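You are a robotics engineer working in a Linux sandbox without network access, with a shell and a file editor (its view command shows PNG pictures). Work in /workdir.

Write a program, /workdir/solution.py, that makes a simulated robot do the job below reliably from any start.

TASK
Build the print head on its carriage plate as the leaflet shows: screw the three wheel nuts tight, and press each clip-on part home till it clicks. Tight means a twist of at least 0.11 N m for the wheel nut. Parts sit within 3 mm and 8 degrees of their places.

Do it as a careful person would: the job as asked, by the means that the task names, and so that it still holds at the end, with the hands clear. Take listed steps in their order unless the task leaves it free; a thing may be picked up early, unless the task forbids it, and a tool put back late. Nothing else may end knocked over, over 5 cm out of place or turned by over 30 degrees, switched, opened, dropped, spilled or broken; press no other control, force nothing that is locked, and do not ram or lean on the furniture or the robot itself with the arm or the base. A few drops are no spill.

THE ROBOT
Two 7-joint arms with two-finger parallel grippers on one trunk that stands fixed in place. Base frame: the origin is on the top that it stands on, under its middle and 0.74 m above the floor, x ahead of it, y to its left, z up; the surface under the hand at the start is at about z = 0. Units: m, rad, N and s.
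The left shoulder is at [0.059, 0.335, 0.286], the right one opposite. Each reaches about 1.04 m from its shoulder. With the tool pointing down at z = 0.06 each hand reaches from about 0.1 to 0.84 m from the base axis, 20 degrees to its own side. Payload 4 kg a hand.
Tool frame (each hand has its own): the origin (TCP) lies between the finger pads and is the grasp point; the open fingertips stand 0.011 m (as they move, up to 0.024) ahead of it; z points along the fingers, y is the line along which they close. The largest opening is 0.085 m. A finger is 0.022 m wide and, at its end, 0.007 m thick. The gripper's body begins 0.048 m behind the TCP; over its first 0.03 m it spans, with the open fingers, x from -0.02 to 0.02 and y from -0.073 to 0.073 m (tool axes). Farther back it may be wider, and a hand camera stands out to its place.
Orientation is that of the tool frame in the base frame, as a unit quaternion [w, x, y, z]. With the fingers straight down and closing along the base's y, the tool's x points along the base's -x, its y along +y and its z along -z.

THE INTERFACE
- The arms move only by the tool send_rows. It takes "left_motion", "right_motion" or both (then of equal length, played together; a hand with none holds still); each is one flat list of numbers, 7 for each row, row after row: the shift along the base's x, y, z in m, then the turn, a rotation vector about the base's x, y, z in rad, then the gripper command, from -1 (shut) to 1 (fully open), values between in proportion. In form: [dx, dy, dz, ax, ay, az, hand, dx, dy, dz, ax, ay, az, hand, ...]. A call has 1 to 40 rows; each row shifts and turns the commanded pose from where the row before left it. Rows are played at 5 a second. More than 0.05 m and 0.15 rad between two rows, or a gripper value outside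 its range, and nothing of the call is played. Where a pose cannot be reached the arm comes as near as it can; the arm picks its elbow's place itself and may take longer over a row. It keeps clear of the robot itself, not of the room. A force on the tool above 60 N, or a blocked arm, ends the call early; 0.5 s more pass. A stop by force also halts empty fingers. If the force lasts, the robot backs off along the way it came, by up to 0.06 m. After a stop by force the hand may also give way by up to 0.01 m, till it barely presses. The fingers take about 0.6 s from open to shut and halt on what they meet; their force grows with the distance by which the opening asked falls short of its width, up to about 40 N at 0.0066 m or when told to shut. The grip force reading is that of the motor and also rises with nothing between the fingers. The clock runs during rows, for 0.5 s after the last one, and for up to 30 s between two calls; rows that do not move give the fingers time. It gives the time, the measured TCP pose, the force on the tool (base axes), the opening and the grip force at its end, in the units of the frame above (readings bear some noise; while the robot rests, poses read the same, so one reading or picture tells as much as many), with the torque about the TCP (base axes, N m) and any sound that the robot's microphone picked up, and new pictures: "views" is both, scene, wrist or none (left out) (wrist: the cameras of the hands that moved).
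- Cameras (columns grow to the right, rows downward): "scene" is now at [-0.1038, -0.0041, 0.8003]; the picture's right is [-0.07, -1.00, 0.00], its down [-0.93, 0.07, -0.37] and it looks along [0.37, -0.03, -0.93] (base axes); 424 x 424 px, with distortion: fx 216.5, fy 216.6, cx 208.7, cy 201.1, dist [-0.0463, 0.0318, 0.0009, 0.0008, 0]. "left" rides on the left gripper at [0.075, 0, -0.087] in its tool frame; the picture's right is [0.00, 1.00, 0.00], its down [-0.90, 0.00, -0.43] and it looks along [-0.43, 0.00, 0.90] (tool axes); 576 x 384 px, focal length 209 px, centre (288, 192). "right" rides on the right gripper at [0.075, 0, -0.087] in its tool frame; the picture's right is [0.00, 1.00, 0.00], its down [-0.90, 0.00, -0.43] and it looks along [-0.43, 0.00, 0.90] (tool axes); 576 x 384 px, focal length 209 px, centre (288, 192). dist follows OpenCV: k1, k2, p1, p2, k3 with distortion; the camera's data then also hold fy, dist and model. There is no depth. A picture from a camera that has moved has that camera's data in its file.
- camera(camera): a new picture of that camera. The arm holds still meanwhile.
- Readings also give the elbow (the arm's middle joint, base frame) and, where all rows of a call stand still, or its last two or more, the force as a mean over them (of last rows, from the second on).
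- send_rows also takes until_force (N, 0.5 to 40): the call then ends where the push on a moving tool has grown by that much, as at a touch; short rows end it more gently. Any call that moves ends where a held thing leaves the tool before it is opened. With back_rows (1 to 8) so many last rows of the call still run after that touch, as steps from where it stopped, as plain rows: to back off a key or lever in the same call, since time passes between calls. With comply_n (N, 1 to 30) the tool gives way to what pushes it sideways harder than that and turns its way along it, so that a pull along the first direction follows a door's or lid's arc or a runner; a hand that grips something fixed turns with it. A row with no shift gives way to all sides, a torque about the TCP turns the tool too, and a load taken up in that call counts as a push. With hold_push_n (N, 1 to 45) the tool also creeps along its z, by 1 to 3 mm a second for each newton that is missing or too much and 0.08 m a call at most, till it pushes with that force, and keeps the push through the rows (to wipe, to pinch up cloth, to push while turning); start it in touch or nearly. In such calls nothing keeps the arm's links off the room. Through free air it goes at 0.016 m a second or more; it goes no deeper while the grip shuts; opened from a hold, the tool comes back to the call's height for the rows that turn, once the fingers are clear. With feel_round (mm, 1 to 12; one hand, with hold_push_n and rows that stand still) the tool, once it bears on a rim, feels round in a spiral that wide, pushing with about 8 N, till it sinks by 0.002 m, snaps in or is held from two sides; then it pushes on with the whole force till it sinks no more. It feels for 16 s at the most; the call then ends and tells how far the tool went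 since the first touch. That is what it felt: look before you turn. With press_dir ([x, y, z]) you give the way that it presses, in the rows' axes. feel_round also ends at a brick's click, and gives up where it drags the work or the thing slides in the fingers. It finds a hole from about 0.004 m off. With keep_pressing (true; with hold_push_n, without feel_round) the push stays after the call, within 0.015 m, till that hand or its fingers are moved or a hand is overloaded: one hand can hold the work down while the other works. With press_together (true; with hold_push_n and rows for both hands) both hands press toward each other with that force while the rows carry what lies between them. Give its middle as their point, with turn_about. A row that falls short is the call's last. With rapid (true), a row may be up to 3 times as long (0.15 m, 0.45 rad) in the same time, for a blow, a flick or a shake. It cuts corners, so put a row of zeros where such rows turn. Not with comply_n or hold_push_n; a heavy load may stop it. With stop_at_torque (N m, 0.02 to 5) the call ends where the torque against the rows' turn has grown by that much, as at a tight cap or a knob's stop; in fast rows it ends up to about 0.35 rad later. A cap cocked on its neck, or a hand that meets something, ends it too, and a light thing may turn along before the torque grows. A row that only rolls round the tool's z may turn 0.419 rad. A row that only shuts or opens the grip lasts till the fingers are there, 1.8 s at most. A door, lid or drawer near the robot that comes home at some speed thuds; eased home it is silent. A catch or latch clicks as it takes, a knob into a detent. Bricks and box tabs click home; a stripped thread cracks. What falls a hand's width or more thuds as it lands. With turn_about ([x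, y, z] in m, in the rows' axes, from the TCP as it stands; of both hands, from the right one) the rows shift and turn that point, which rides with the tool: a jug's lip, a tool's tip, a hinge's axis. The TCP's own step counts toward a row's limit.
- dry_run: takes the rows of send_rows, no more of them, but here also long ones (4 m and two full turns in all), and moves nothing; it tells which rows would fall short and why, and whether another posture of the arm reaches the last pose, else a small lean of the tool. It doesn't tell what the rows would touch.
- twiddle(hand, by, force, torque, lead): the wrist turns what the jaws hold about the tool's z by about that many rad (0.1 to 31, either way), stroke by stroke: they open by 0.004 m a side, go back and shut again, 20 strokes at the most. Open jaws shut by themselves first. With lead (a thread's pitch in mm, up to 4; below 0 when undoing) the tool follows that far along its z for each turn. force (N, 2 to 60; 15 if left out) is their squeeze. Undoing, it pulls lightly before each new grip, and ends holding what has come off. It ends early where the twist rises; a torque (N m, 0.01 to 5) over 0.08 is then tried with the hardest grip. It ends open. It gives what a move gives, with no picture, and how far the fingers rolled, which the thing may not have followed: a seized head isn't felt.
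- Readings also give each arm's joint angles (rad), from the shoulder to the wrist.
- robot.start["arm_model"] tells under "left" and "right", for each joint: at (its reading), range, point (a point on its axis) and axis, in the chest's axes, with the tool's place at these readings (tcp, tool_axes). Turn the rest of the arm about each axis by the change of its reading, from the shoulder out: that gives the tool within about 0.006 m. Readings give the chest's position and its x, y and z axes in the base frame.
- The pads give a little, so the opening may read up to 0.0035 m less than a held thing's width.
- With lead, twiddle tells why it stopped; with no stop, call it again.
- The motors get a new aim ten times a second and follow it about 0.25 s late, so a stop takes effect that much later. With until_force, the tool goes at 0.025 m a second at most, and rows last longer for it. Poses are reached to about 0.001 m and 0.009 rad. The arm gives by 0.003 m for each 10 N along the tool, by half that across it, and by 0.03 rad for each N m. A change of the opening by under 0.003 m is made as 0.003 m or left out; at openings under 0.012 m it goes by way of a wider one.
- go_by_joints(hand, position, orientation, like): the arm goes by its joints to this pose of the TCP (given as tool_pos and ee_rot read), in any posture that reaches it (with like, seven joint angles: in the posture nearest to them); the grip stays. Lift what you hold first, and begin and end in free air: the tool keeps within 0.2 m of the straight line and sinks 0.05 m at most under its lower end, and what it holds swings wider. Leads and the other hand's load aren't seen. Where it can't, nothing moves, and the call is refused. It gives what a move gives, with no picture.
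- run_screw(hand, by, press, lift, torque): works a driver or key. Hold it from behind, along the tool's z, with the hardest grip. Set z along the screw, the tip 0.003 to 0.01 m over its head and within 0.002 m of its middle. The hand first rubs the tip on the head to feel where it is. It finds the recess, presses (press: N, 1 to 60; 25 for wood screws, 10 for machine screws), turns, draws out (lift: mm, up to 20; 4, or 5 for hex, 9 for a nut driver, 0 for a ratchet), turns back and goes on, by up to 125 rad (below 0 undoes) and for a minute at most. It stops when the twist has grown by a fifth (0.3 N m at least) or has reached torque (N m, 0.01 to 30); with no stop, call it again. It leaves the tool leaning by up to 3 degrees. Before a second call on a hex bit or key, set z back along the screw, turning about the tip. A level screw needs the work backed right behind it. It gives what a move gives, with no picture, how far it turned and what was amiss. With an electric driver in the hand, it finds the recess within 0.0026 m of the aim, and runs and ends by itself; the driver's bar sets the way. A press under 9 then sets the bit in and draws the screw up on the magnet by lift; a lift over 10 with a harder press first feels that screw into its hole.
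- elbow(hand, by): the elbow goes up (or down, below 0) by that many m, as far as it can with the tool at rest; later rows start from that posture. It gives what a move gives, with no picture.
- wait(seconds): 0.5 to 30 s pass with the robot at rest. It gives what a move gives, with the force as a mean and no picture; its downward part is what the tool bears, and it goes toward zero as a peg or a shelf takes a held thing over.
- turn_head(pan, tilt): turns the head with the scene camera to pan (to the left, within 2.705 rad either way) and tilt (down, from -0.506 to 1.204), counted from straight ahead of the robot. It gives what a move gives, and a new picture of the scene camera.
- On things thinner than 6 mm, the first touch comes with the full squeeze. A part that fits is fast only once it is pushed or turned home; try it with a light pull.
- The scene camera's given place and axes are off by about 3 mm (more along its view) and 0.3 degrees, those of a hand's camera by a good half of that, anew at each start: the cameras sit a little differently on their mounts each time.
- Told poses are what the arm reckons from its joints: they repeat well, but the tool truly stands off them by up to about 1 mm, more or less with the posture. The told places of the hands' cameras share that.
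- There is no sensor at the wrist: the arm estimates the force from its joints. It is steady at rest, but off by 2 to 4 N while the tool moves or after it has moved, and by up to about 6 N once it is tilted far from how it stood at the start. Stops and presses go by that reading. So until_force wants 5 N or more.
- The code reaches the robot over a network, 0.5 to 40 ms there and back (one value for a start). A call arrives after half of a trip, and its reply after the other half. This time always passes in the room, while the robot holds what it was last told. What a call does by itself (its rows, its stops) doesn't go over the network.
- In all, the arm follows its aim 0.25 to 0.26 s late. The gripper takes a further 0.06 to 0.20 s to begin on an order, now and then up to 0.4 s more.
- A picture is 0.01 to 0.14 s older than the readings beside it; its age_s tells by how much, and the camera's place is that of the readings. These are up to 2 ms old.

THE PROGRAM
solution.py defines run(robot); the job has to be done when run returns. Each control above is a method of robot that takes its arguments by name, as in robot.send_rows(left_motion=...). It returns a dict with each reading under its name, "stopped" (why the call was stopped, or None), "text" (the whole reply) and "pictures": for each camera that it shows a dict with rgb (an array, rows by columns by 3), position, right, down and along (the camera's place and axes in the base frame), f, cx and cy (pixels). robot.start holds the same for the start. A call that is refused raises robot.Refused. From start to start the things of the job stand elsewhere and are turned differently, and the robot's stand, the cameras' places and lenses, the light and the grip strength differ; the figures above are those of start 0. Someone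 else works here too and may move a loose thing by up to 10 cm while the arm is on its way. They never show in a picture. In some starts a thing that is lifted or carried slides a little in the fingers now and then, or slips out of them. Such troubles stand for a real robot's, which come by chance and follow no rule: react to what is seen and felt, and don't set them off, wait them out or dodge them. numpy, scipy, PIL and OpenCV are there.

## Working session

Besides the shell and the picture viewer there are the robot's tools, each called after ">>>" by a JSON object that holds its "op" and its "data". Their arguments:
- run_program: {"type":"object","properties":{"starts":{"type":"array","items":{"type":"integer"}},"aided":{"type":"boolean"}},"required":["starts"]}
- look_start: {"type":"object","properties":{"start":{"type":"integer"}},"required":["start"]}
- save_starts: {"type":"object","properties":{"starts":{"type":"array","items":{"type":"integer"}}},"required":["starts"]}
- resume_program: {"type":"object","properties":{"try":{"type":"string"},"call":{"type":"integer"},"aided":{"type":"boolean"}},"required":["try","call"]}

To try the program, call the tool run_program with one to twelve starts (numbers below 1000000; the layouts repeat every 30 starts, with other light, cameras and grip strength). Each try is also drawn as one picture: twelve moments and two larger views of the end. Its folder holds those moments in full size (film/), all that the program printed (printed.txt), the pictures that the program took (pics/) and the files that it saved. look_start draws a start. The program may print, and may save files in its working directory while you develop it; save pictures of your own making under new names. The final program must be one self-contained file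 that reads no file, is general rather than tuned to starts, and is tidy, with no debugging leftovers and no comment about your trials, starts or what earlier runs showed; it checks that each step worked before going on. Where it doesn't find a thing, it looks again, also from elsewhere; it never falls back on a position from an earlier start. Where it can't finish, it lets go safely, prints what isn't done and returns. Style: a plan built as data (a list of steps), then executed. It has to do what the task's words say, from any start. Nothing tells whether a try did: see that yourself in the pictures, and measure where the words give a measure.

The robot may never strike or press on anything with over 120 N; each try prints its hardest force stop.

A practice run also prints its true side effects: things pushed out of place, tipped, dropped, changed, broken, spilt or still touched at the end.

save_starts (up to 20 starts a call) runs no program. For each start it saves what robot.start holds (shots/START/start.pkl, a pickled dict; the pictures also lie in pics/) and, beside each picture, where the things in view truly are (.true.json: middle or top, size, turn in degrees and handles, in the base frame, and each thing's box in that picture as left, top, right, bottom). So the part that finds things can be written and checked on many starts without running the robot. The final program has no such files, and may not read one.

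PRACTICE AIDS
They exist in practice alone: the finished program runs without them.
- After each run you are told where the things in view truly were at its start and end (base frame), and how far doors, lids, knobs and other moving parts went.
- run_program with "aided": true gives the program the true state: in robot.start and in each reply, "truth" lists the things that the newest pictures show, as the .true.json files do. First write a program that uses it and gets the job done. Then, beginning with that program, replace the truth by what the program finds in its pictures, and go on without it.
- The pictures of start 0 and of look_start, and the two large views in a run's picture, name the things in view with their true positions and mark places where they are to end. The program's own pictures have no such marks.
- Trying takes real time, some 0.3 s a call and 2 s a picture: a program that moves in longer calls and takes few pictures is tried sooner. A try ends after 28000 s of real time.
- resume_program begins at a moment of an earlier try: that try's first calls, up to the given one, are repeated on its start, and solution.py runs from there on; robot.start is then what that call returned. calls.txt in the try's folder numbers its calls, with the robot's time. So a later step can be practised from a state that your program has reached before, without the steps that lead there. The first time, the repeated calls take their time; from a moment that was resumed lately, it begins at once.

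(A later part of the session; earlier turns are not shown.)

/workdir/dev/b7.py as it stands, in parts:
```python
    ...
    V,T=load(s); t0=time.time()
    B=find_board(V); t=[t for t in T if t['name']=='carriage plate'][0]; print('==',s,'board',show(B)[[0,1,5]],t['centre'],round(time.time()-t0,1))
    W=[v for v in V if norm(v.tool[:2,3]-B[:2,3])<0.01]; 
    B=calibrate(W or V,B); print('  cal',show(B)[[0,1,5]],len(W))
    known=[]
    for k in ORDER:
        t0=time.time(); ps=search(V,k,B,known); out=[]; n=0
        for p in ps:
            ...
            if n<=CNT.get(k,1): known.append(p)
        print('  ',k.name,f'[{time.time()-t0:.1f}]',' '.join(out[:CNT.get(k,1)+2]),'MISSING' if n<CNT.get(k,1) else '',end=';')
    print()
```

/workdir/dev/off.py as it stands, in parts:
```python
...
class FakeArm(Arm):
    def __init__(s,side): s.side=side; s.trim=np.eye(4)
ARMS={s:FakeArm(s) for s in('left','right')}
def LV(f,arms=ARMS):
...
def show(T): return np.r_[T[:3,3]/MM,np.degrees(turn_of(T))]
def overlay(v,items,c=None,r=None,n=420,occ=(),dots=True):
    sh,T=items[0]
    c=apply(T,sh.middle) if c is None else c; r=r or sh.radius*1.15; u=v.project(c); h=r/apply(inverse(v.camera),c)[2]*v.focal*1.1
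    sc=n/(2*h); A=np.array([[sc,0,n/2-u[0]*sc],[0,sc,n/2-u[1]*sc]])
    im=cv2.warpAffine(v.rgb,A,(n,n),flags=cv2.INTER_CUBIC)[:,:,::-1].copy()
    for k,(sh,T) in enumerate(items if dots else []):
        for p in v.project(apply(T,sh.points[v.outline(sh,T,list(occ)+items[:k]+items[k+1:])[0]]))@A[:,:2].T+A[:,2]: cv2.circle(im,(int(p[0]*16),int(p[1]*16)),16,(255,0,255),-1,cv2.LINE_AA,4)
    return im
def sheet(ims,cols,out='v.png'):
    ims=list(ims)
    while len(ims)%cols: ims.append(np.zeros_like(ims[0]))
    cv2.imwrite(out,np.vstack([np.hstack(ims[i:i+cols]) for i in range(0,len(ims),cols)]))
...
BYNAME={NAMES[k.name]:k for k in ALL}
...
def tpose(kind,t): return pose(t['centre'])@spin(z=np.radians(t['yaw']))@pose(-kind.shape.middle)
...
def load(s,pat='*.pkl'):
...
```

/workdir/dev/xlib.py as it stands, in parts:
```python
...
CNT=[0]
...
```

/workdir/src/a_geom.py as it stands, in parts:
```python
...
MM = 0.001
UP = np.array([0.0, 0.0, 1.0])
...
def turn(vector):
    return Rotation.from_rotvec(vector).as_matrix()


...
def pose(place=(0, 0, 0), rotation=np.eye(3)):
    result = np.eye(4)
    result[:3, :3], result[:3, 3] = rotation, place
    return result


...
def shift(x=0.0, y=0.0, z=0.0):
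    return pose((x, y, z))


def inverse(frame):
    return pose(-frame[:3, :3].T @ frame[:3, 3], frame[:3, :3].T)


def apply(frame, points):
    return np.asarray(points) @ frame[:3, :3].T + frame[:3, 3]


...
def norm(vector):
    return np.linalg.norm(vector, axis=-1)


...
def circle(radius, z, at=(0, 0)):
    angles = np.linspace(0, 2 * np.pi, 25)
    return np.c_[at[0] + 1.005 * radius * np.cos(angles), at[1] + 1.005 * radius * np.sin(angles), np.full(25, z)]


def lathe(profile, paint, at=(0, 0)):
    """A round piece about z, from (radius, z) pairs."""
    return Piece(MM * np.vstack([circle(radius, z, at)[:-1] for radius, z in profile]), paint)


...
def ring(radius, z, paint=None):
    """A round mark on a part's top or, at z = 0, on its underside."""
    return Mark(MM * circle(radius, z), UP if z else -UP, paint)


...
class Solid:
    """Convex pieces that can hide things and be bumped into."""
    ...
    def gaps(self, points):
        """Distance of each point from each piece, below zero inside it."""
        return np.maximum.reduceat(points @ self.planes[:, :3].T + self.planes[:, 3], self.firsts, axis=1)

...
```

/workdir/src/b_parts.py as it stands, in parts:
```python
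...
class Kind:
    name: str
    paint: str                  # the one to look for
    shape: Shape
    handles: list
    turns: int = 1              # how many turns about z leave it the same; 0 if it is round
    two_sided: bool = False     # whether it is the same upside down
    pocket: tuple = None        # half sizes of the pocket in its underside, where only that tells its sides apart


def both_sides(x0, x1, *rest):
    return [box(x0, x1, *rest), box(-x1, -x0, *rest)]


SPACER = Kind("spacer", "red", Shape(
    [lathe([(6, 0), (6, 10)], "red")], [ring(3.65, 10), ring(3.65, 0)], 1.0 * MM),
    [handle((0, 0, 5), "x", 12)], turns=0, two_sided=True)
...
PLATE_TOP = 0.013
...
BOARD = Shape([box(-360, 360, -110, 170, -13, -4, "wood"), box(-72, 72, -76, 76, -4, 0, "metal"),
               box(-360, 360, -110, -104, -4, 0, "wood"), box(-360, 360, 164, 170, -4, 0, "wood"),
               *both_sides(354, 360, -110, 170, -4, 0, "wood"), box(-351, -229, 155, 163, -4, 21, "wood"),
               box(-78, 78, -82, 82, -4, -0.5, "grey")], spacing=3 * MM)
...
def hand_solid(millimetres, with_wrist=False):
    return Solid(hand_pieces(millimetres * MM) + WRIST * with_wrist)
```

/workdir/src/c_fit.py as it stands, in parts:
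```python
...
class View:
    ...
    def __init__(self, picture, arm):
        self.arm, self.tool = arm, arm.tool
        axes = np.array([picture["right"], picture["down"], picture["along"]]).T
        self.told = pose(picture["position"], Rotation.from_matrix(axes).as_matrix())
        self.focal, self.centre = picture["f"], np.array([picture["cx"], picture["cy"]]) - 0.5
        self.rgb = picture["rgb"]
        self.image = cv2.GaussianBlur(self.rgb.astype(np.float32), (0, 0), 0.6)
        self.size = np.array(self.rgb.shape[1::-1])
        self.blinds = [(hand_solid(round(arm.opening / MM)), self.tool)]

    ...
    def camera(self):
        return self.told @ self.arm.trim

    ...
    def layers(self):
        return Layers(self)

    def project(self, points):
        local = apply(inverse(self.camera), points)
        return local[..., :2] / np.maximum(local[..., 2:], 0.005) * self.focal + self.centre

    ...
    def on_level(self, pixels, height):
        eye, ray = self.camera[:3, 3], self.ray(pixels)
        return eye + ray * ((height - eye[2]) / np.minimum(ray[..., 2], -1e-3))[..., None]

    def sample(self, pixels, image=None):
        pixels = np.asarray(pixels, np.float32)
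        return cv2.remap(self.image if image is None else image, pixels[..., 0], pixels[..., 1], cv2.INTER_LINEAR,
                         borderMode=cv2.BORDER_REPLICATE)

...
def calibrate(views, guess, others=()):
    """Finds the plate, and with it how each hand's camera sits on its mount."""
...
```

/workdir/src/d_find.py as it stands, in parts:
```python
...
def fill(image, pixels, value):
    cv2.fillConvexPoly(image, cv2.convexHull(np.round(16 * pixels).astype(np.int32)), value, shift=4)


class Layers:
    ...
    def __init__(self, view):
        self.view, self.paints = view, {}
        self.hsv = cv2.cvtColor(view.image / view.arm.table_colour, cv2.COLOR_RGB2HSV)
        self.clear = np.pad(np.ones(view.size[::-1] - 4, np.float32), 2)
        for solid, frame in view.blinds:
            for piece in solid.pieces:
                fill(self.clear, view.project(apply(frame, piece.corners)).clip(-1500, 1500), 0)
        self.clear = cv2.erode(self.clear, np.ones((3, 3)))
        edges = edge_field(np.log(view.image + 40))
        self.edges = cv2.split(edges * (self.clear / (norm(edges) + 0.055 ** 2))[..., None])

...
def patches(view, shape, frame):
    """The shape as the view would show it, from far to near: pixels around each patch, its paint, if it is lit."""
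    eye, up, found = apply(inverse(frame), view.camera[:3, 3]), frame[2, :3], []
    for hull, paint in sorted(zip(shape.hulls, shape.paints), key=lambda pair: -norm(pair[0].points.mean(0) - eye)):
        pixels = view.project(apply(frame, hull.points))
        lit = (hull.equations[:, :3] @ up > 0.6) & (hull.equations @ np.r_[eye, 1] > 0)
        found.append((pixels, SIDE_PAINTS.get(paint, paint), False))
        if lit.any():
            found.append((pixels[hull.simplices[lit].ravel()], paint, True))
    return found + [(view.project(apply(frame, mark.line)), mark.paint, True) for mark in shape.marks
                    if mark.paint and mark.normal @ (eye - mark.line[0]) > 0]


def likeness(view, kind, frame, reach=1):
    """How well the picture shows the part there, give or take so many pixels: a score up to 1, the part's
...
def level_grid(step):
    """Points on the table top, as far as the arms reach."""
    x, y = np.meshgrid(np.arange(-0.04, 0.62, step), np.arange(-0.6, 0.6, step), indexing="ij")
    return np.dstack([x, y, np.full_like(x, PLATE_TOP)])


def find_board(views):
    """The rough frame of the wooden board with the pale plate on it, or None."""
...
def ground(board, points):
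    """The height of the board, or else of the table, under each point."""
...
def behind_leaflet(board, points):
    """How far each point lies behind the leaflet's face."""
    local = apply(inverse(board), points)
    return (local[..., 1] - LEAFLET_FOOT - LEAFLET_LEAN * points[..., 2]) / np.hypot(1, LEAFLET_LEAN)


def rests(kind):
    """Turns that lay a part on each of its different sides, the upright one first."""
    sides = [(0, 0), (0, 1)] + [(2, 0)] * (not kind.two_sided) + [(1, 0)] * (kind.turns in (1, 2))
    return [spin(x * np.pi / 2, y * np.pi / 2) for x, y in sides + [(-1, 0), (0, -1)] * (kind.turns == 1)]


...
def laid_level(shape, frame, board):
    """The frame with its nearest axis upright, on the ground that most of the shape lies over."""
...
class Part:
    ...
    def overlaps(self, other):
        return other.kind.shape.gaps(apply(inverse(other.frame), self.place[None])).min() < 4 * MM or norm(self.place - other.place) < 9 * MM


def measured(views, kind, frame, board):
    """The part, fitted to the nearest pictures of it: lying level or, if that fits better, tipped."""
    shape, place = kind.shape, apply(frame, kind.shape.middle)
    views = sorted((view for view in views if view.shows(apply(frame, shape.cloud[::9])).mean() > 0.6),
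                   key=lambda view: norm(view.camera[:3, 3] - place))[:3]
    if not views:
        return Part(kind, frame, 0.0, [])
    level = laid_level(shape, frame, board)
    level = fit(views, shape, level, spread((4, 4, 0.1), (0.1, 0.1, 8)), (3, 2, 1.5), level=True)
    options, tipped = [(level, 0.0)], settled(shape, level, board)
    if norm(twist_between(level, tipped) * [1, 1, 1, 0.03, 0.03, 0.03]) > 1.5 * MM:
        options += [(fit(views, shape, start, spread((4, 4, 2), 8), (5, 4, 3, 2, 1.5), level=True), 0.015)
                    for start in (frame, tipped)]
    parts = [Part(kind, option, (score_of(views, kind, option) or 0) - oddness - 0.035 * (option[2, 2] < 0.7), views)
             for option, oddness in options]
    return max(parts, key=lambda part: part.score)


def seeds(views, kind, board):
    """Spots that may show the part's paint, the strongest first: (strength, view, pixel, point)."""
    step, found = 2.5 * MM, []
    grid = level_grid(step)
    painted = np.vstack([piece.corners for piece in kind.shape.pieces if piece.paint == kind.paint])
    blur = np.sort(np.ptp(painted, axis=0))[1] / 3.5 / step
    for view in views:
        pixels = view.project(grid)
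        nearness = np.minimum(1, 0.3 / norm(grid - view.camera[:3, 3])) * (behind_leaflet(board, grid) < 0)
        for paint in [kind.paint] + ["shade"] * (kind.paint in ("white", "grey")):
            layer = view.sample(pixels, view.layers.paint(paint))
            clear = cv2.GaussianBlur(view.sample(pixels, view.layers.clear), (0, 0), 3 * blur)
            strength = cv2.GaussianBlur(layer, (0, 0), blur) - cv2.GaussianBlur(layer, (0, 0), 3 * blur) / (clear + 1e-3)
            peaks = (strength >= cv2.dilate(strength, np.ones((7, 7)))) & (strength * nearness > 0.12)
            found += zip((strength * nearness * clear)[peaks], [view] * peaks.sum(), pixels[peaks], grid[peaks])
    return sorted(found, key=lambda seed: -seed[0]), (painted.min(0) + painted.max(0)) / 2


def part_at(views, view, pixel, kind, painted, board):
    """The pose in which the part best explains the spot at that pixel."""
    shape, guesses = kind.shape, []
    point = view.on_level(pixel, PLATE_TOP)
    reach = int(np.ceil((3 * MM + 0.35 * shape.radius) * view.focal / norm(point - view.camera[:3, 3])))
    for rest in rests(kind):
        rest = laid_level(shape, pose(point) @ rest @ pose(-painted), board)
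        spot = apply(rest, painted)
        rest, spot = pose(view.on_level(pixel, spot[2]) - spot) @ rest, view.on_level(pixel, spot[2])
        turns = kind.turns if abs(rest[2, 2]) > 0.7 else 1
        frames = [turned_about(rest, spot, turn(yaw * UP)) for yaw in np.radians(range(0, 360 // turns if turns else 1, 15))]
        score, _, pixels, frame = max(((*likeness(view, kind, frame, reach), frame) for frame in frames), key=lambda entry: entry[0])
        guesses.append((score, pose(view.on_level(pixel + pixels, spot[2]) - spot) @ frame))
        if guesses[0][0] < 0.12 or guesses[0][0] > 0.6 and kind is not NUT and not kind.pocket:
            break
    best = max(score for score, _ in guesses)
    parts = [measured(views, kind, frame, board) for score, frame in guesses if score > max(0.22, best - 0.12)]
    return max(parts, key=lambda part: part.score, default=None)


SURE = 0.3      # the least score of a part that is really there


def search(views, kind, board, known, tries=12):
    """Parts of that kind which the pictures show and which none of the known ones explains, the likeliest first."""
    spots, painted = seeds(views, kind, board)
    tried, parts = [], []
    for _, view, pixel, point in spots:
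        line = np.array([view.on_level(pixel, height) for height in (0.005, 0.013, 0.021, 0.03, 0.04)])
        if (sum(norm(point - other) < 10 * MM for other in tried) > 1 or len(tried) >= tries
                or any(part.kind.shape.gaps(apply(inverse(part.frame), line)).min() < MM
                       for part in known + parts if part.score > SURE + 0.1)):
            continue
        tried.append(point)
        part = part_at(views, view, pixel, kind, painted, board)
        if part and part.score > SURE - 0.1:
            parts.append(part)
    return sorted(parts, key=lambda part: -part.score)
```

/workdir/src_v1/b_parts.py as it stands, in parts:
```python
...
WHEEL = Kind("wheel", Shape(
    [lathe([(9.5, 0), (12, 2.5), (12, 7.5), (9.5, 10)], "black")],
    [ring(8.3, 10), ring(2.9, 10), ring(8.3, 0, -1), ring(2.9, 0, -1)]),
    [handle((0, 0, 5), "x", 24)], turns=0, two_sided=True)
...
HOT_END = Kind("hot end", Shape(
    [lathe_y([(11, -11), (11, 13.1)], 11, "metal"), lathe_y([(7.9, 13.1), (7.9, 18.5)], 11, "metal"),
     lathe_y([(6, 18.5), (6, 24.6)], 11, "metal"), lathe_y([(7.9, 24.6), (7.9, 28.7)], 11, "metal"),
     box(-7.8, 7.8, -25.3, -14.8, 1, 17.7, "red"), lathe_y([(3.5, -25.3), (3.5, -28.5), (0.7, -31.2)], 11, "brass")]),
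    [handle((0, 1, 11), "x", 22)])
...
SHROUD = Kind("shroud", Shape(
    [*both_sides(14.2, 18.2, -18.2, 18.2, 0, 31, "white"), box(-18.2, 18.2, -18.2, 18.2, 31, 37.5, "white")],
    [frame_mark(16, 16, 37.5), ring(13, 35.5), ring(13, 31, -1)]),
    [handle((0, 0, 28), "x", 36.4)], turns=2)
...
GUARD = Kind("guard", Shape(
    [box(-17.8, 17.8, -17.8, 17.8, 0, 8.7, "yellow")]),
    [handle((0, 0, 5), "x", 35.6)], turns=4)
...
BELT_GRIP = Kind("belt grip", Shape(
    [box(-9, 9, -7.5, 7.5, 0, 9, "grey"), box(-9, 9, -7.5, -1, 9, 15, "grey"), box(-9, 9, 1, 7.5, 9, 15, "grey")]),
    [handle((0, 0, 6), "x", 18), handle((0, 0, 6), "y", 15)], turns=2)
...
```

```bash
cd /workdir && cat > dev/b8.py <<'E'
exec(open('dev/off.py').read())
ims=[]
for s,k in [(23,WHEEL),(27,WHEEL),(10,WHEEL),(0,SHROUD),(15,SHROUD),(23,SHROUD),(27,HOT_END),(14,HOT_END),(15,BELT_GRIP),(28,BELT_GRIP)]:
    V,T=load(s); B=find_board(V); B=calibrate(V,B); sp,_=seeds(V,k,B); got=search(V,k,B,[],tries=12 if k is not HOT_END else 0)
    ts=[t for t in T if BYNAME.get(t['name']) is k]; t=max(ts,key=lambda t:min([norm(p.place-t['centre'])*(1+1/p.score) for p in got]+[1]))
    X=tpose(k,t); p=measured(V,k,X,B)
    print(s,k.name,t['centre'],round(p.score,2),'seeds',len(sp),[(i,round(float(x[0]),2)) for i,x in enumerate(sp) if norm(x[3][:2]-X[:2,3])<0.03][:4],[round(likeness(v,k,p.frame)[0],2) for v in p.views])
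    for v in (p.views*2)[:2]: ims.append(overlay(v,[(k.shape,p.frame)],n=200,dots=False)); ims.append(overlay(v,[(k.shape,p.frame)],n=200))
sheet(ims,8)
E
export OPENBLAS_NUM_THREADS=1; python3 dev/b8.py
```

```text
23 wheel [0.227, 0.301, 0.014] 0.71 seeds 234 [(27, 0.39), (37, 0.37), (39, 0.37), (82, 0.31)] [0.72, 0.65, 0.68]
27 wheel [0.34, 0.363, 0.014] 0.66 seeds 250 [(33, 0.37), (68, 0.3), (103, 0.26), (127, 0.23)] [0.66, 0.64, 0.67]
10 wheel [0.339, 0.363, 0.014] 0.68 seeds 248 [(43, 0.36), (63, 0.32), (89, 0.28), (173, 0.17)] [0.73, 0.67, 0.62]
0 shroud [0.298, -0.362, 0.023] 0.46 seeds 275 [(1, 0.46), (8, 0.36), (21, 0.31), (38, 0.28)] [0.61, 0.58, 0.35]
15 shroud [0.437, -0.427, 0.023] 0.67 seeds 242 [(29, 0.28), (70, 0.24), (151, 0.17), (152, 0.17)] [0.69]
23 shroud [0.314, -0.257, 0.023] 0.38 seeds 337 [(0, 0.53), (3, 0.45), (41, 0.34), (77, 0.27)] [0.41, 0.44, 0.28]
27 hot end [0.257, -0.096, 0.02] 0.32 seeds 29 [(0, 0.62), (1, 0.61), (3, 0.59), (7, 0.57)] [0.31, 0.37, 0.29]
14 hot end [0.238, -0.257, 0.02] 0.31 seeds 28 [(0, 0.56), (15, 0.39), (17, 0.33), (22, 0.27)] [0.34, 0.29, 0.26]
15 belt grip [0.449, -0.05, 0.008] 0.52 seeds 667 [(12, 0.51), (40, 0.45), (41, 0.44), (69, 0.4)] [0.6, 0.69, 0.29]
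28 belt grip [0.395, -0.167, 0.017] 0.56 seeds 761 [(2, 0.6), (7, 0.54), (10, 0.52), (11, 0.52)] [0.4, 0.59, 0.58]
```

View /workdir/v.png

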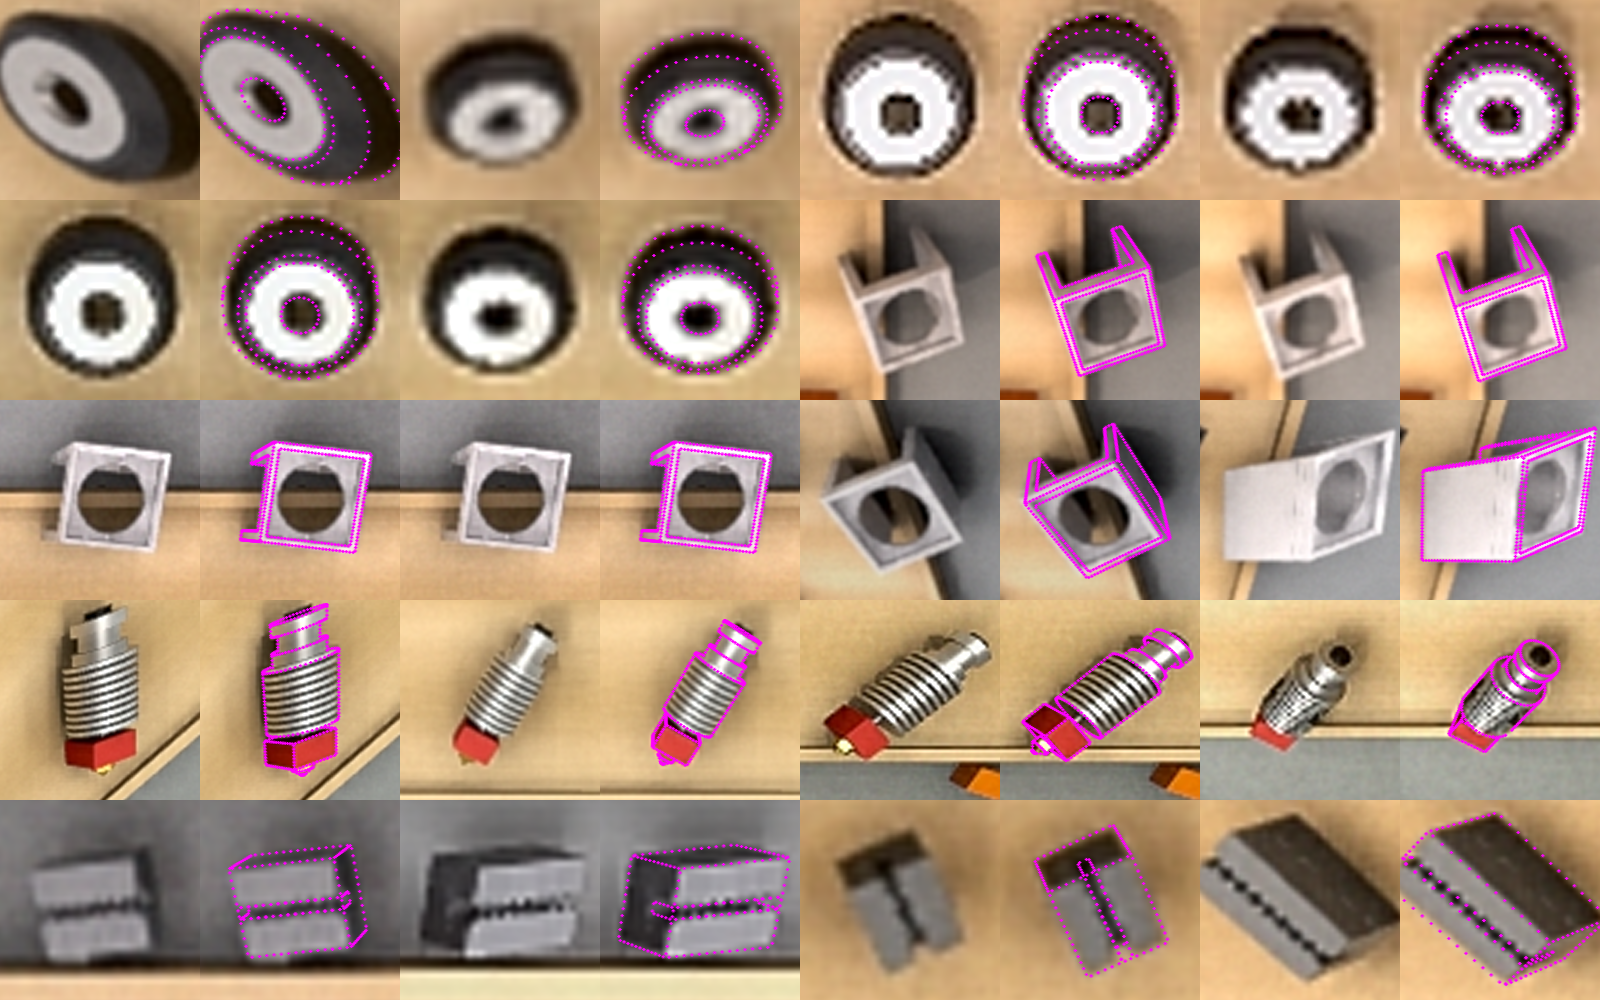

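```bash
cd /workdir && python3 - <<'E'
s=open('/workdir/src/d_find.py').read()
a=s.index('def seeds('); b=s.index('SURE =')
s=s[:a]+'''def seeds(views, kind, board):
    """Spots that may show the part's paint, as (view, pixel, point); first those that most pictures agree on."""
    step, found, total, weights = 2.5 * MM, [], 0, 1e-3
    grid = level_grid(step)
    blur = np.sort(np.ptp(kind.painted, axis=0))[1] / 3.5 / step
    for view in views:
        pixels = view.project(grid)
        clear = view.sample(pixels, view.layers.clear) * (behind_leaflet(board, grid) < 0)
        weight = np.minimum(1, 0.28 / norm(grid - view.camera[:3, 3])) ** 2 * cv2.GaussianBlur(clear, (0, 0), blur)
        around, strength = cv2.GaussianBlur(clear, (0, 0), 3 * blur) + 1e-3, 0
        for paint in [kind.paint] + ["shade"] * (kind.paint in ("white", "grey")):
            layer = view.sample(pixels, view.layers.paint(paint)) * clear
            strength += np.maximum(0, cv2.GaussianBlur(layer, (0, 0), blur) - cv2.GaussianBlur(layer, (0, 0), 3 * blur) / around)
        highest = cv2.dilate(strength, np.ones((7, 7)))
        peaks = np.argwhere((strength >= highest) & (strength > 0.12) & (weight > 0.1))
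        found += [(strength[at] * weight[at], at, view, pixels[at]) for at in map(tuple, peaks)]
        total, weights = total + weight * highest, weights + weight
    found.sort(key=lambda seed: -np.sqrt(seed[0]) * total[seed[1]] / weights[seed[1]])
    return [(view, pixel, grid[at]) for _, at, view, pixel in found]


def slope_under(board, point, radius):
    """The turn that lays something this wide along the ground, as where it lies across the board's edge."""
    offsets = np.vstack([circle(share * radius, 0) for share in (0.3, 0.6, 0.9)])
    _, x, y = np.linalg.lstsq(np.c_[np.ones(len(offsets)), offsets[:, :2]], ground(board, point + offsets), rcond=None)[0]
    return np.clip([y, -x, 0], -0.3, 0.3)


def part_at(views, view, pixel, kind, board):
    """The pose in which the part best explains the spot of paint at that pixel."""
    shape, painted, guesses = kind.shape, (kind.painted.min(0) + kind.painted.max(0)) / 2, []
    point = view.on_level(pixel, PLATE_TOP)
    reach = int(np.ceil((3 * MM + 0.4 * shape.radius) * view.focal / norm(point - view.camera[:3, 3])))
    slope = slope_under(board, point, shape.radius)
    for rest in rests(kind):
        rest = laid_level(shape, pose(point) @ rest @ pose(-painted), board)
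        turns = kind.turns if abs(rest[2, 2]) > 0.7 else 1
        yaws = np.radians(range(0, 360 // turns if turns else 1, 15))
        for tilt in [0 * slope] + [slope] * int(norm(slope) > 0.1 and shape.radius > 20 * MM):
            spot = view.on_level(pixel, apply(rest, painted)[2] + 0.015 * norm(tilt))
            frames = [pose(spot, turn(tilt) @ turn(yaw * UP) @ rest[:3, :3]) @ pose(-painted) for yaw in yaws]
            score, _, pixels, frame = max(((*likeness(view, kind, frame, reach), frame) for frame in frames),
                                          key=lambda entry: entry[0])
            guesses.append((score, pose(view.on_level(pixel + pixels, spot[2]) - spot) @ frame))
        best = max(score for score, _ in guesses)
        if best < 0.12 or best > 0.55 and kind.turns and not kind.pocket:
            break
    parts = [measured(views, kind, frame, board) for score, frame in guesses if score > max(0.2, best - 0.1)]
    return max(parts, key=lambda part: part.score, default=None)


'''+s[b:]
a=s.index('def search(')
s=s[:a]+'''def search(views, kind, board, known, wanted):
    """Up to so many parts of that kind which the pictures show besides the known ones."""
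    tried, parts = [], []
    for view, pixel, point in seeds(views, kind, board):
        sure = [part for part in parts if part.score > SURE + 0.12]
        if len(sure) >= wanted or len(tried) >= 10 + 2 * wanted:
            break
        line = np.array([view.on_level(pixel, height) for height in np.arange(0.003, 0.06, 0.005)])
        if (sum(norm(point - other) < 15 * MM for other in tried) > 1
                or any(part.kind.shape.gaps(apply(inverse(part.frame), line)).min() < MM for part in known + sure)):
            continue
        tried.append(point)
        part = part_at(views, view, pixel, kind, board)
        if part and part.score > SURE and not any(part.overlaps(other) for other in known):
            ranked = sorted(parts + [part], key=lambda part: -part.score)
            parts = [part for k, part in enumerate(ranked) if not any(part.overlaps(other) for other in ranked[:k])]
    return parts[:wanted]
'''
s=s.replace('''        if lit.any():
''','''        if lit.any() and np.ptp(hull.equations[lit, :3], axis=0).max() < 0.1:
''').replace('@ up > 0.6','@ up > 0.8').replace('0.035 * (option[2, 2] < 0.7)','0.06 * (option[2, 2] < 0.7)').replace('level=True), 0.015)','level=True), 0.025)')
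s=s.replace('np.arange(-0.04, 0.62, step)','np.arange(0, 0.62, step)')
open('/workdir/src/d_find.py','w').write(s)
s=open('/workdir/src/b_parts.py').read()
s=s.replace('''tells its sides apart
''','''tells its sides apart

    @cached_property
    def painted(self):
        return np.vstack([piece.corners for piece in self.shape.pieces if piece.paint == self.paint])
''')
s+='''

COLUMN = Solid([lathe([(50, 0), (50, 330)], "robot"), lathe([(62, 0), (62, 12)], "robot")])     # the foot of an arm
'''
open('/workdir/src/b_parts.py','w').write(s)
s=open('/workdir/src/c_fit.py').read()
s=s.replace("self.blinds = [(hand_solid(round(arm.opening / MM)), self.tool)]","self.blinds = [(hand_solid(round(arm.opening / MM)), self.tool)] + [(COLUMN, foot) for foot in arm.feet]")
open('/workdir/src/c_fit.py','w').write(s)
s=open('/workdir/src/d_find.py').read()
s=s.replace('''                fill(self.clear, view.project(apply(frame, piece.corners)).clip(-1500, 1500), 0)''','''                corners = apply(frame, piece.corners)
                if apply(inverse(view.camera), corners)[:, 2].min() > 0.005:
                    fill(self.clear, view.project(corners), 0)''')
open('/workdir/src/d_find.py','w').write(s)
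s=open('/workdir/dev/off.py').read()
s=s.replace("s.trim=np.eye(4)\nARMS","s.trim=np.eye(4); s.feet=[shift(0.06,0.33),shift(0.06,-0.33)]\nARMS")
open('/workdir/dev/off.py','w').write(s)
s=open('/workdir/dev/b7.py').read()
s=s.replace("search(V,k,B,known)","search(V,k,B,known,CNT.get(k,1))").replace("B=calibrate(W or V,B); print('  cal',show(B)[[0,1,5]],len(W))","B=calibrate(V,B)").replace("'board',show(B)[[0,1,5]],t['centre'],round(time.time()-t0,1))","end='')").replace("f'[{time.time()-t0:.1f}]'","f'[{time.time()-t0:.0f}]'*(time.time()-t0>3)").replace("print('  ',k.name,","print('',k.name[:3],").replace("d>2.5","d>3")
open('/workdir/dev/b7.py','w').write(s)
E
export OPENBLAS_NUM_THREADS=1; python3 dev/b7.py 0 3 7 10 14 15 | cut -c1-900 & python3 dev/b7.py 17 19 23 27 28 29 > /tmp/o2; wait; cut -c1-900 /tmp/o2
```

```text
== 0 sad  0.62 ; gua  0.67 ; pro  0.62 ; nut  0.60 0.59 0.58 ; blo  0.62 ; fan  0.64 ; cla  0.71 ; hot [13] 0.41 ; spa  0.56 0.44(d1.7 y0 t90/0) 0.43 ; whe  0.70 0.70 0.59 ; shr [4] 0.44(d0.8 y1 t16/16) ; bel  0.51 X0.50@0.44,-0.02 ;
== 3 sad  0.63 ; gua  0.74 ; pro  0.60 ; nut  0.55 0.55 0.51 ; blo  0.58 ; fan  0.69 ; cla  0.75 ; hot  0.51 ; spa  0.56 0.55 0.43(d1.3 y0 t90/0) ; whe  0.78 0.70 0.69 ; shr  0.45(d0.6 y-0 t16/16) ; bel  0.59 0.56 ;
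== 7 sad  0.61 ; gua  0.57(d3.6 y-8 t0/0) ; pro  0.61 ; nut  0.58 0.56 0.52(d1.0 y0 t90/90) ; blo  0.65 ; fan  0.70 ; cla  0.60 ; hot  0.48 ; spa  0.59 0.55 0.52(d1.2 y0 t90/0) ; whe  0.75 0.71 0.63 ; shr  0.52 ; bel  0.58 0.54 ;
== 10 sad  0.65 ; gua  0.60(d1.3 y4 t0/0) ; pro  0.57 ; nut  0.59 0.58 0.56 ; blo  0.67 ; fan  0.67 ; cla  0.74 ; hot  0.43 ; spa  0.59 0.48 0.45(d1.3 y0 t88/0) ; whe  0.71 MISSING; shr  0.48 ; bel  0.58 0.55 ;
== 14 sad  0.64 ; gua  0.69 ; pro  0.64 ; nut  0.55 0.51 0.50(d1.5 y0 t91/90) ; blo  0.67 ; fan  0.69 ; cla  0.54 ; hot [22] 0.40 ; spa  0.50 0.49 0.45 ; whe  0.68 0.67 0.65 ; shr  0.47 ; bel  0.49 0.43 ;
== 15 sad  0.45(d3.8 y-1 t0/0) ; gua  0.73 ; pro  0.62 ; nut  0.56 0.51 0.47 ; blo  0.69 ; fan  0.71 ; cla  0.64 ; hot [6] 0.42 ; spa  0.53 0.49 0.47(d1.1 y0 t90/0) ; whe  0.64 0.63 0.51 ; shr [6]  MISSING; bel  0.46 MISSING;
== 17 sad  0.64 ; gua  0.70 ; pro  0.61 ; nut  0.59 0.58 0.57 ; blo  0.53 ; fan  0.65 ; cla  0.68 ; hot  0.45(d1.3 y-4 t0/0) ; spa  0.54(d1.4 y0 t90/0) 0.49(d1.6 y0 t90/0) 0.44 ; whe  0.77 0.60 0.59 ; shr [4] 0.40(d1.4 y83 t0/0) ; bel  0.50 0.47 ;
== 19 sad  0.61 ; gua  0.74 ; pro  0.60(d0.9 y-173 t0/90) ; nut  0.60 0.59 0.58 ; blo  0.67 ; fan  0.74 ; cla  0.67 ; hot  0.48 ; spa  0.63 0.60 0.58(d1.0 y0 t92/0) ; whe  0.73 0.69 0.50 ; shr [3]  MISSING; bel  0.56 0.53 ;
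== 23 sad  0.63 ; gua  0.67 ; pro  0.64 ; nut  0.60 0.53 0.51 ; blo  0.63 ; fan  0.69 ; cla  0.53(d3.1 y0 t0/0) ; hot  0.55 ; spa  0.58 0.55(d1.6 y0 t90/0) 0.37(d1.9 y0 t90/0) ; whe  0.71 0.69 0.59 ; shr   MISSING; bel  0.57 0.51 ;
== 27 sad  0.62 ; gua  0.68 ; pro  0.64 ; nut  0.60 0.55 0.47 ; blo  0.65 ; fan  0.68 ; cla  0.74 ; hot [3] 0.49 ; spa  0.63 0.55(d1.7 y0 t92/90) 0.52 ; whe  0.73 0.67 0.38 ; shr  0.49(d1.5 y-89 t0/0) ; bel  0.53 0.53 ;
== 28 sad  0.59 ; gua  0.74 ; pro  0.61 ; nut  0.59 0.58 0.57 ; blo  0.67 ; fan  0.61 ; cla  0.70 ; hot [9] 0.42 ; spa  0.48 0.43(d0.8 y0 t83/0) 0.43 ; whe  0.73 0.60 0.53 ; shr  0.45 ; bel  0.56 0.53 ;
== 29 sad  0.61 ; gua  0.71 ; pro  0.60 ; nut  0.53 0.51 0.50 ; blo  0.58 ; fan  0.67 ; cla  0.66 ; hot  0.45(d1.8 y-0 t18/19) ; spa  0.48 0.46(d1.8 y0 t90/0) 0.45 ; whe  0.66 0.65 0.62 ; shr  0.45 ; bel  X0.47@0.47,-0.07 0.47(d0.7 y0 t90/0) ;
```

```bash
cd /workdir && cat > dev/b8.py <<'E'
exec(open('dev/off.py').read())
ims=[]
for s,k in [(10,WHEEL),(15,SHROUD),(19,SHROUD),(23,SHROUD),(17,SHROUD),(27,SHROUD),(15,BELT_GRIP),(7,GUARD)]:
    V,T=load(s); B=find_board(V); B=calibrate(V,B); sp=seeds(V,k,B)
    ts=[t for t in T if BYNAME.get(t['name']) is k]; t=max(ts,key=lambda t:t['centre'][0])
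    X=tpose(k,t); p=measured(V,k,X,B); near=[(i,x) for i,x in enumerate(sp) if norm(x[2][:2]-X[:2,3])<0.04][:3]
    print(s,k.name,t['centre'],round(p.score,2),'seeds',len(sp),[round(likeness(v,k,p.frame)[0],2) for v in p.views])
    for i,x in near:
        q=part_at(V,x[0],x[1],k,B); print('    ',i,(x[2]-t['centre'])/MM,q and (round(q.score,2),show(inverse(p.frame)@q.frame)))
    for v in (p.views*2)[:2]: ims.append(overlay(v,[(k.shape,p.frame)],n=200,dots=False)); 
    for i,x in (near*2)[:2]:
        v=x[0]; rgb=v.rgb; v.rgb=rgb.copy(); cv2.circle(v.rgb,tuple(x[1].round().astype(int)),1,(255,0,0),-1); ims.append(overlay(v,[(k.shape,p.frame)],n=200,dots=False)); v.rgb=rgb
sheet(ims,8)
E
export OPENBLAS_NUM_THREADS=1; python3 dev/b8.py
```

```text
10 wheel [0.339, 0.363, 0.014] 0.69 seeds 235 [0.74, 0.68, 0.61]
     58 [ 6.  -0.5 -1. ] (np.float64(0.68), array([-0.01, -0.01, -0.  , -0.  ,  0.  , 78.05]))
     65 [ 6.  -0.5 -1. ] (np.float64(0.68), array([-0.01, -0.  , -0.  , -0.  ,  0.  , 78.13]))
     70 [ 3.5 -3.  -1. ] (np.float64(0.69), array([-0.73,  0.01,  0.09, -0.  , -0.  , 79.26]))
15 shroud [0.437, -0.427, 0.023] 0.66 seeds 240 [0.69]
     37 [ 13.    9.5 -10. ] (np.float64(0.66), array([ -0.21,   0.82,  -0.15,   0.44,  -2.17, 179.97]))
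     58 [ 13.  -20.5 -10. ] (np.float64(0.17), array([   1.35,    7.25,   46.63,    0.27, -178.06,   -3.01]))
     65 [  0.5  -5.5 -10. ] (np.float64(0.68), array([  -0.48,    1.47,   -1.05,   -0.41,    3.14, -179.61]))
19 shroud [0.403, -0.274, 0.028] 0.6 seeds 300 [0.67, 0.53, 0.53]
     131 [-13. -11. -15.] (np.float64(0.56), array([  -0.48,    0.21,    0.18,   -0.04,    0.1 , -177.66]))
     153 [-13. -21. -15.] (np.float64(0.42), array([  -1.05,   -0.8 ,    0.26,   -0.05,    0.1 , -174.32]))
     168 [-10.5 -36.  -15. ] None
23 shroud [0.314, -0.257, 0.023] 0.37 seeds 311 [0.41, 0.44, 0.28]
     0 [ 18.5 -20.5 -10. ] None
     3 [ 16.  -20.5 -10. ] None
     7 [ 28.5 -15.5 -10. ] None
17 shroud [0.307, -0.114, 0.028] 0.56 seeds 283 [0.74, 0.46, 0.47]
     16 [-27.   -3.5 -15. ] (np.float64(0.4), array([ 1.28,  0.47, -0.01,  0.06,  0.02, 96.26]))
     47 [  8. -16. -15.] (np.float64(0.56), array([   0.05,    0.07,    0.  ,    0.01,    0.03, -179.75]))
     48 [-14.5 -16.  -15. ] (np.float64(0.56), array([   0.09,    0.08,    0.01,    0.02,    0.02, -179.65]))
27 shroud [0.348, -0.119, 0.028] 0.58 seeds 349 [0.71, 0.51, 0.49]
     1 [  4.5  -6.  -15. ] (np.float64(0.49), array([-0.62, -0.13, -0.01,  0.05,  0.12, 88.52]))
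     4 [ -0.5  -6.  -15. ] (np.float64(0.59), array([ -0.09,   0.  ,  -0.01,   0.02,   0.01, 179.94]))
     5 [ 12. -16. -15.] None
15 belt grip [0.449, -0.05, 0.008] 0.52 seeds 522 [0.6, 0.69, 0.29]
     41 [-4. 15.  5.] (np.float64(0.27), array([ -4.67,  -0.08,   0.05,  -0.01,   0.03, 178.21]))
     68 [-6.5 17.5  5. ] None
     76 [ -4. -15.   5.] (np.float64(0.29), array([  4.3 ,  -0.31,   0.1 ,   0.  ,   0.02, 178.57]))
7 guard [0.3, -0.328, 0.014] 0.72 seeds 4 [0.72, 0.62, 0.76]
     0 [ 0.   0.5 -1. ] (np.float64(0.57), array([ -2.53,  -1.55,   0.02,  -0.  ,   0.04, -82.1 ]))
     1 [ 0.   0.5 -1. ] (np.float64(0.58), array([ -2.84,  -0.05,   0.  ,  -0.01,   0.05, -81.61]))
     2 [ 0. -2. -1.] (np.float64(0.72), array([-0.05,  0.  , -0.01,  0.  ,  0.01, -0.07]))
```

View /workdir/v.png

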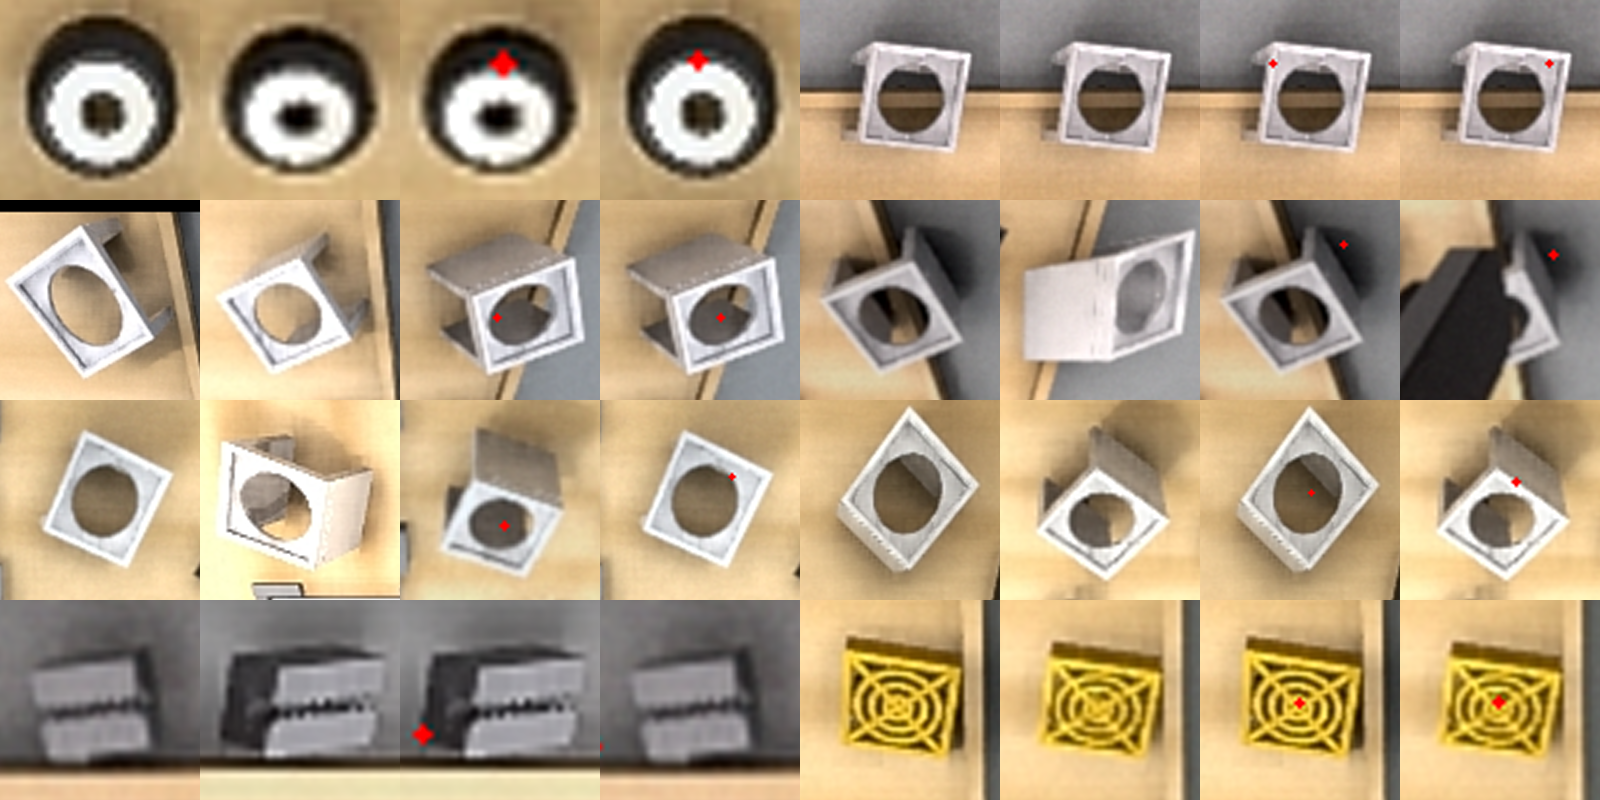

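```bash
cd /workdir && python3 - <<'E'
s=open('/workdir/src/d_find.py').read()
a=s.index('def seeds('); b=s.index('def slope_under')
s=s[:a]+'''def seeds(views, kind, board):
    """Spots with the part's paint and with edges in several directions, as (view, pixel, point); first
    those that most pictures agree on."""
    step, found, total, weights = 2.5 * MM, [], 0, 1e-3
    grid = level_grid(step) + (kind.painted[:, 2].mean() - 4 * MM) * UP
    width = np.sort(np.ptp(kind.painted, axis=0))[1] / 3 / step
    for view in views:
        pixels, layers = view.project(grid), view.layers
        clear, paint, edges, across, aslant = (
            cv2.GaussianBlur(view.sample(pixels, layer) * (behind_leaflet(board, grid) < 0), (0, 0), width)
            for layer in (layers.clear, layers.paint(kind.paint), np.hypot(*layers.edges), *layers.edges))
        strength = np.sqrt(paint) * (edges - np.hypot(across, aslant))
        weight = clear * np.minimum(1, 0.28 / norm(grid - view.camera[:3, 3])) ** 2
        highest = cv2.dilate(strength, np.ones((7, 7)))
        peaks = np.argwhere((strength >= highest) & (strength > 0.05) & (weight > 0.1))
        found += [(strength[at] * weight[at], at, view, pixels[at]) for at in map(tuple, peaks)]
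        total, weights = total + weight * highest, weights + weight
    found.sort(key=lambda seed: -np.sqrt(seed[0]) * total[seed[1]] / weights[seed[1]])
    return [(view, pixel, grid[at]) for _, at, view, pixel in found]


'''+s[b:]
a=s.index('def part_at('); b=s.index('SURE =')
s=s[:a]+'''def part_at(views, view, pixel, kind, board, enough=1.0):
    """The pose in which the part best explains the spot of paint at that pixel.

    Its other sides are not tried once one of them scores enough."""
    shape, painted, guesses = kind.shape, (kind.painted.min(0) + kind.painted.max(0)) / 2, []
    point = view.on_level(pixel, PLATE_TOP)
    reach = int(np.ceil((4 * MM + 0.4 * shape.radius) * view.focal / norm(point - view.camera[:3, 3])))
    slope = slope_under(board, point, shape.radius)
    for rest in rests(kind):
        rest = laid_level(shape, pose(point) @ rest @ pose(-painted), board)
        turns = kind.turns if abs(rest[2, 2]) > 0.7 else 1
        for tilt in [0 * slope] + [slope] * int(norm(slope) > 0.1 and shape.radius > 20 * MM):
            spot, tries = view.on_level(pixel, apply(rest, painted)[2] + 0.015 * norm(tilt)), []
            for yaw in np.radians(range(0, 360 // turns if turns else 1, 12 if turns > 1 else 15)):
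                frame = pose(spot, turn(tilt) @ turn(yaw * UP) @ rest[:3, :3]) @ pose(-painted)
                score, _, pixels = likeness(view, kind, frame, reach)
                tries.append((score, pose(view.on_level(pixel + pixels, spot[2]) - spot) @ frame))
            guesses += sorted(tries, key=lambda entry: -entry[0])[:3]
        best = max(score for score, _ in guesses)
        if best < 0.12 or best > enough:
            break
    parts = [measured(views, kind, frame, board) for score, frame in guesses if score > max(0.2, 0.8 * best)]
    return max(parts, key=lambda part: part.score, default=None)


'''+s[b:]
s=s.replace("part = part_at(views, view, pixel, kind, board)","part = part_at(views, view, pixel, kind, board, SURE + 0.12)").replace("if part.score > SURE + 0.12]","if part.score > SURE + 0.08]")
s=s.replace('''        if (sum(norm(point - other) < 15 * MM for other in tried) > 1
''','''        if (sum(norm(point - other) < 15 * MM for other in tried) > 1
                or not on_plate and BOARD.gaps(apply(inverse(board), line))[:, -1].min() < 3 * MM
''').replace("def search(views, kind, board, known, wanted):","def search(views, kind, board, known, wanted, on_plate=False):")
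open('/workdir/src/d_find.py','w').write(s)
s=open('/workdir/src/b_parts.py').read()
s=s.replace('[ring(3.65, 10), ring(3.65, 0)]','[ring(3.65, 10, "any"), ring(3.65, 0, "any")]')
open('/workdir/src/b_parts.py','w').write(s)
E
export OPENBLAS_NUM_THREADS=1; python3 dev/b7.py 0 3 7 10 14 15 | cut -c1-900 & python3 dev/b7.py 17 19 23 27 28 29 > /tmp/o2; wait; cut -c1-900 /tmp/o2
```

```text
== 0 sad  0.40(d4.6 y0 t0/0) ; gua  0.67 ; pro  0.44(d3.8 y1 t0/0) ; nut  0.59 0.59 0.58 ; blo  0.62 ; fan  0.64 ; cla  0.71(d0.7 y-0 t90/0) ; hot  0.41 ; spa  0.48 0.42(d1.5 y0 t90/0) 0.38 ; whe  0.71 0.70 0.58 ; shr  0.45(d0.8 y1 t17/16) ; bel  0.51 X0.49@0.44,-0.02 ;
== 3 sad  0.64 ; gua  0.74 ; pro  0.61 ; nut  0.54 0.54 0.51 ; blo  0.58 ; fan  0.70 ; cla  0.75 ; hot  0.52 ; spa  0.53 0.53 0.43(d1.7 y0 t90/0) ; whe  0.78 0.70 0.69 ; shr  0.51(d0.6 y0 t16/16) ; bel  0.59 0.57 ;
== 7 sad  0.61 ; gua  0.72 ; pro  0.61 ; nut  0.58 0.55 0.53(d1.5 y0 t88/90) ; blo  0.65 ; fan  0.70 ; cla  0.61 ; hot [7] 0.48 ; spa  0.52 0.50 0.40 ; whe  0.76 0.71 0.63 ; shr  0.56 ; bel  0.58 0.54 ;
== 10 sad  0.65 ; gua  0.66 ; pro  0.60 ; nut  0.58 0.58 0.57 ; blo  0.67 ; fan  0.67 ; cla  0.74 ; hot  0.44 ; spa  0.58 0.52 0.47 ; whe  0.76 0.69 0.68 ; shr  0.47 ; bel  0.57 0.55 ;
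== 14 sad  0.64 ; gua  0.69 ; pro  0.63 ; nut  0.56 0.52(d0.4 y0 t90/90) 0.49 ; blo  0.67 ; fan  0.69 ; cla  0.54 ; hot [4] 0.39 ; spa  0.47 0.44 0.38(d1.9 y0 t90/0) ; whe  0.68 0.67 0.65 ; shr  0.47 ; bel  0.49 0.43 ;
== 15 sad  0.57 ; gua  0.73 ; pro  0.62 ; nut  0.57 0.51 0.47 ; blo  0.69 ; fan  0.70 ; cla  0.65 ; hot  0.42 ; spa  0.45 0.45 0.44 ; whe  0.64 0.63 0.51 ; shr  0.66(d3.4 y0 t16/16) ; bel  0.52 0.46 ;
== 17 sad  0.63 ; gua  0.70 ; pro  0.61 ; nut  0.59 0.59 0.57 ; blo  0.59 ; fan  0.65 ; cla  0.68(d0.6 y1 t90/0) ; hot  0.44(d1.3 y-4 t0/0) ; spa  0.46 0.44 0.38(d1.8 y0 t90/0) ; whe  0.76 0.61 0.59 ; shr  0.56 ; bel  0.50 0.46 ;
== 19 sad  0.61 ; gua  0.73 ; pro  0.61(d0.9 y-173 t0/90) ; nut  0.60 0.58 0.58 ; blo  0.68 ; fan  0.74 ; cla  0.67 ; hot [4] 0.48 ; spa  0.62 0.59 0.48 ; whe  0.73 0.69 0.49 ; shr  0.60 ; bel  0.56 0.54 ;
== 23 sad  0.63 ; gua  0.69 ; pro  0.64 ; nut  0.59 0.54 0.51 ; blo  0.63 ; fan  0.71 ; cla  0.62(d2.3 y0 t90/0) ; hot  0.55 ; spa  0.50(d1.4 y0 t90/0) 0.47 0.31 ; whe  0.71 0.69 0.59 ; shr [6] 0.38(d0.3 y-1 t20/16) ; bel  0.57 0.52 ;
== 27 sad  0.62 ; gua  0.68 ; pro  0.63 ; nut  0.60 0.55 0.47 ; blo  0.65 ; fan  0.68 ; cla  0.74 ; hot [5] 0.49 ; spa  0.63 0.48(d1.7 y0 t92/90) 0.47(d1.4 y0 t90/0) ; whe  0.72 0.67 0.38 ; shr  0.58 ; bel  0.53 0.53 ;
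== 28 sad  0.59 ; gua  0.74 ; pro  0.61 ; nut  0.59 0.58 0.58 ; blo  0.67 ; fan  0.64 ; cla  0.70 ; hot [7] 0.40 ; spa  0.44 0.41(d1.2 y0 t86/0) 0.36 ; whe  0.73 0.59 0.55 ; shr  0.61 ; bel  0.56 0.53 ;
== 29 sad  0.61 ; gua  0.71 ; pro  0.60 ; nut  0.53 0.52 0.49 ; blo  0.58 ; fan  0.67 ; cla  0.64 ; hot [5] 0.45(d2.1 y-0 t18/19) ; spa  0.45(d1.5 y0 t90/0) 0.44 0.42 ; whe  0.66 0.66 0.66 ; shr  0.45 ; bel  X0.47@0.47,-0.07 0.46 ;
```

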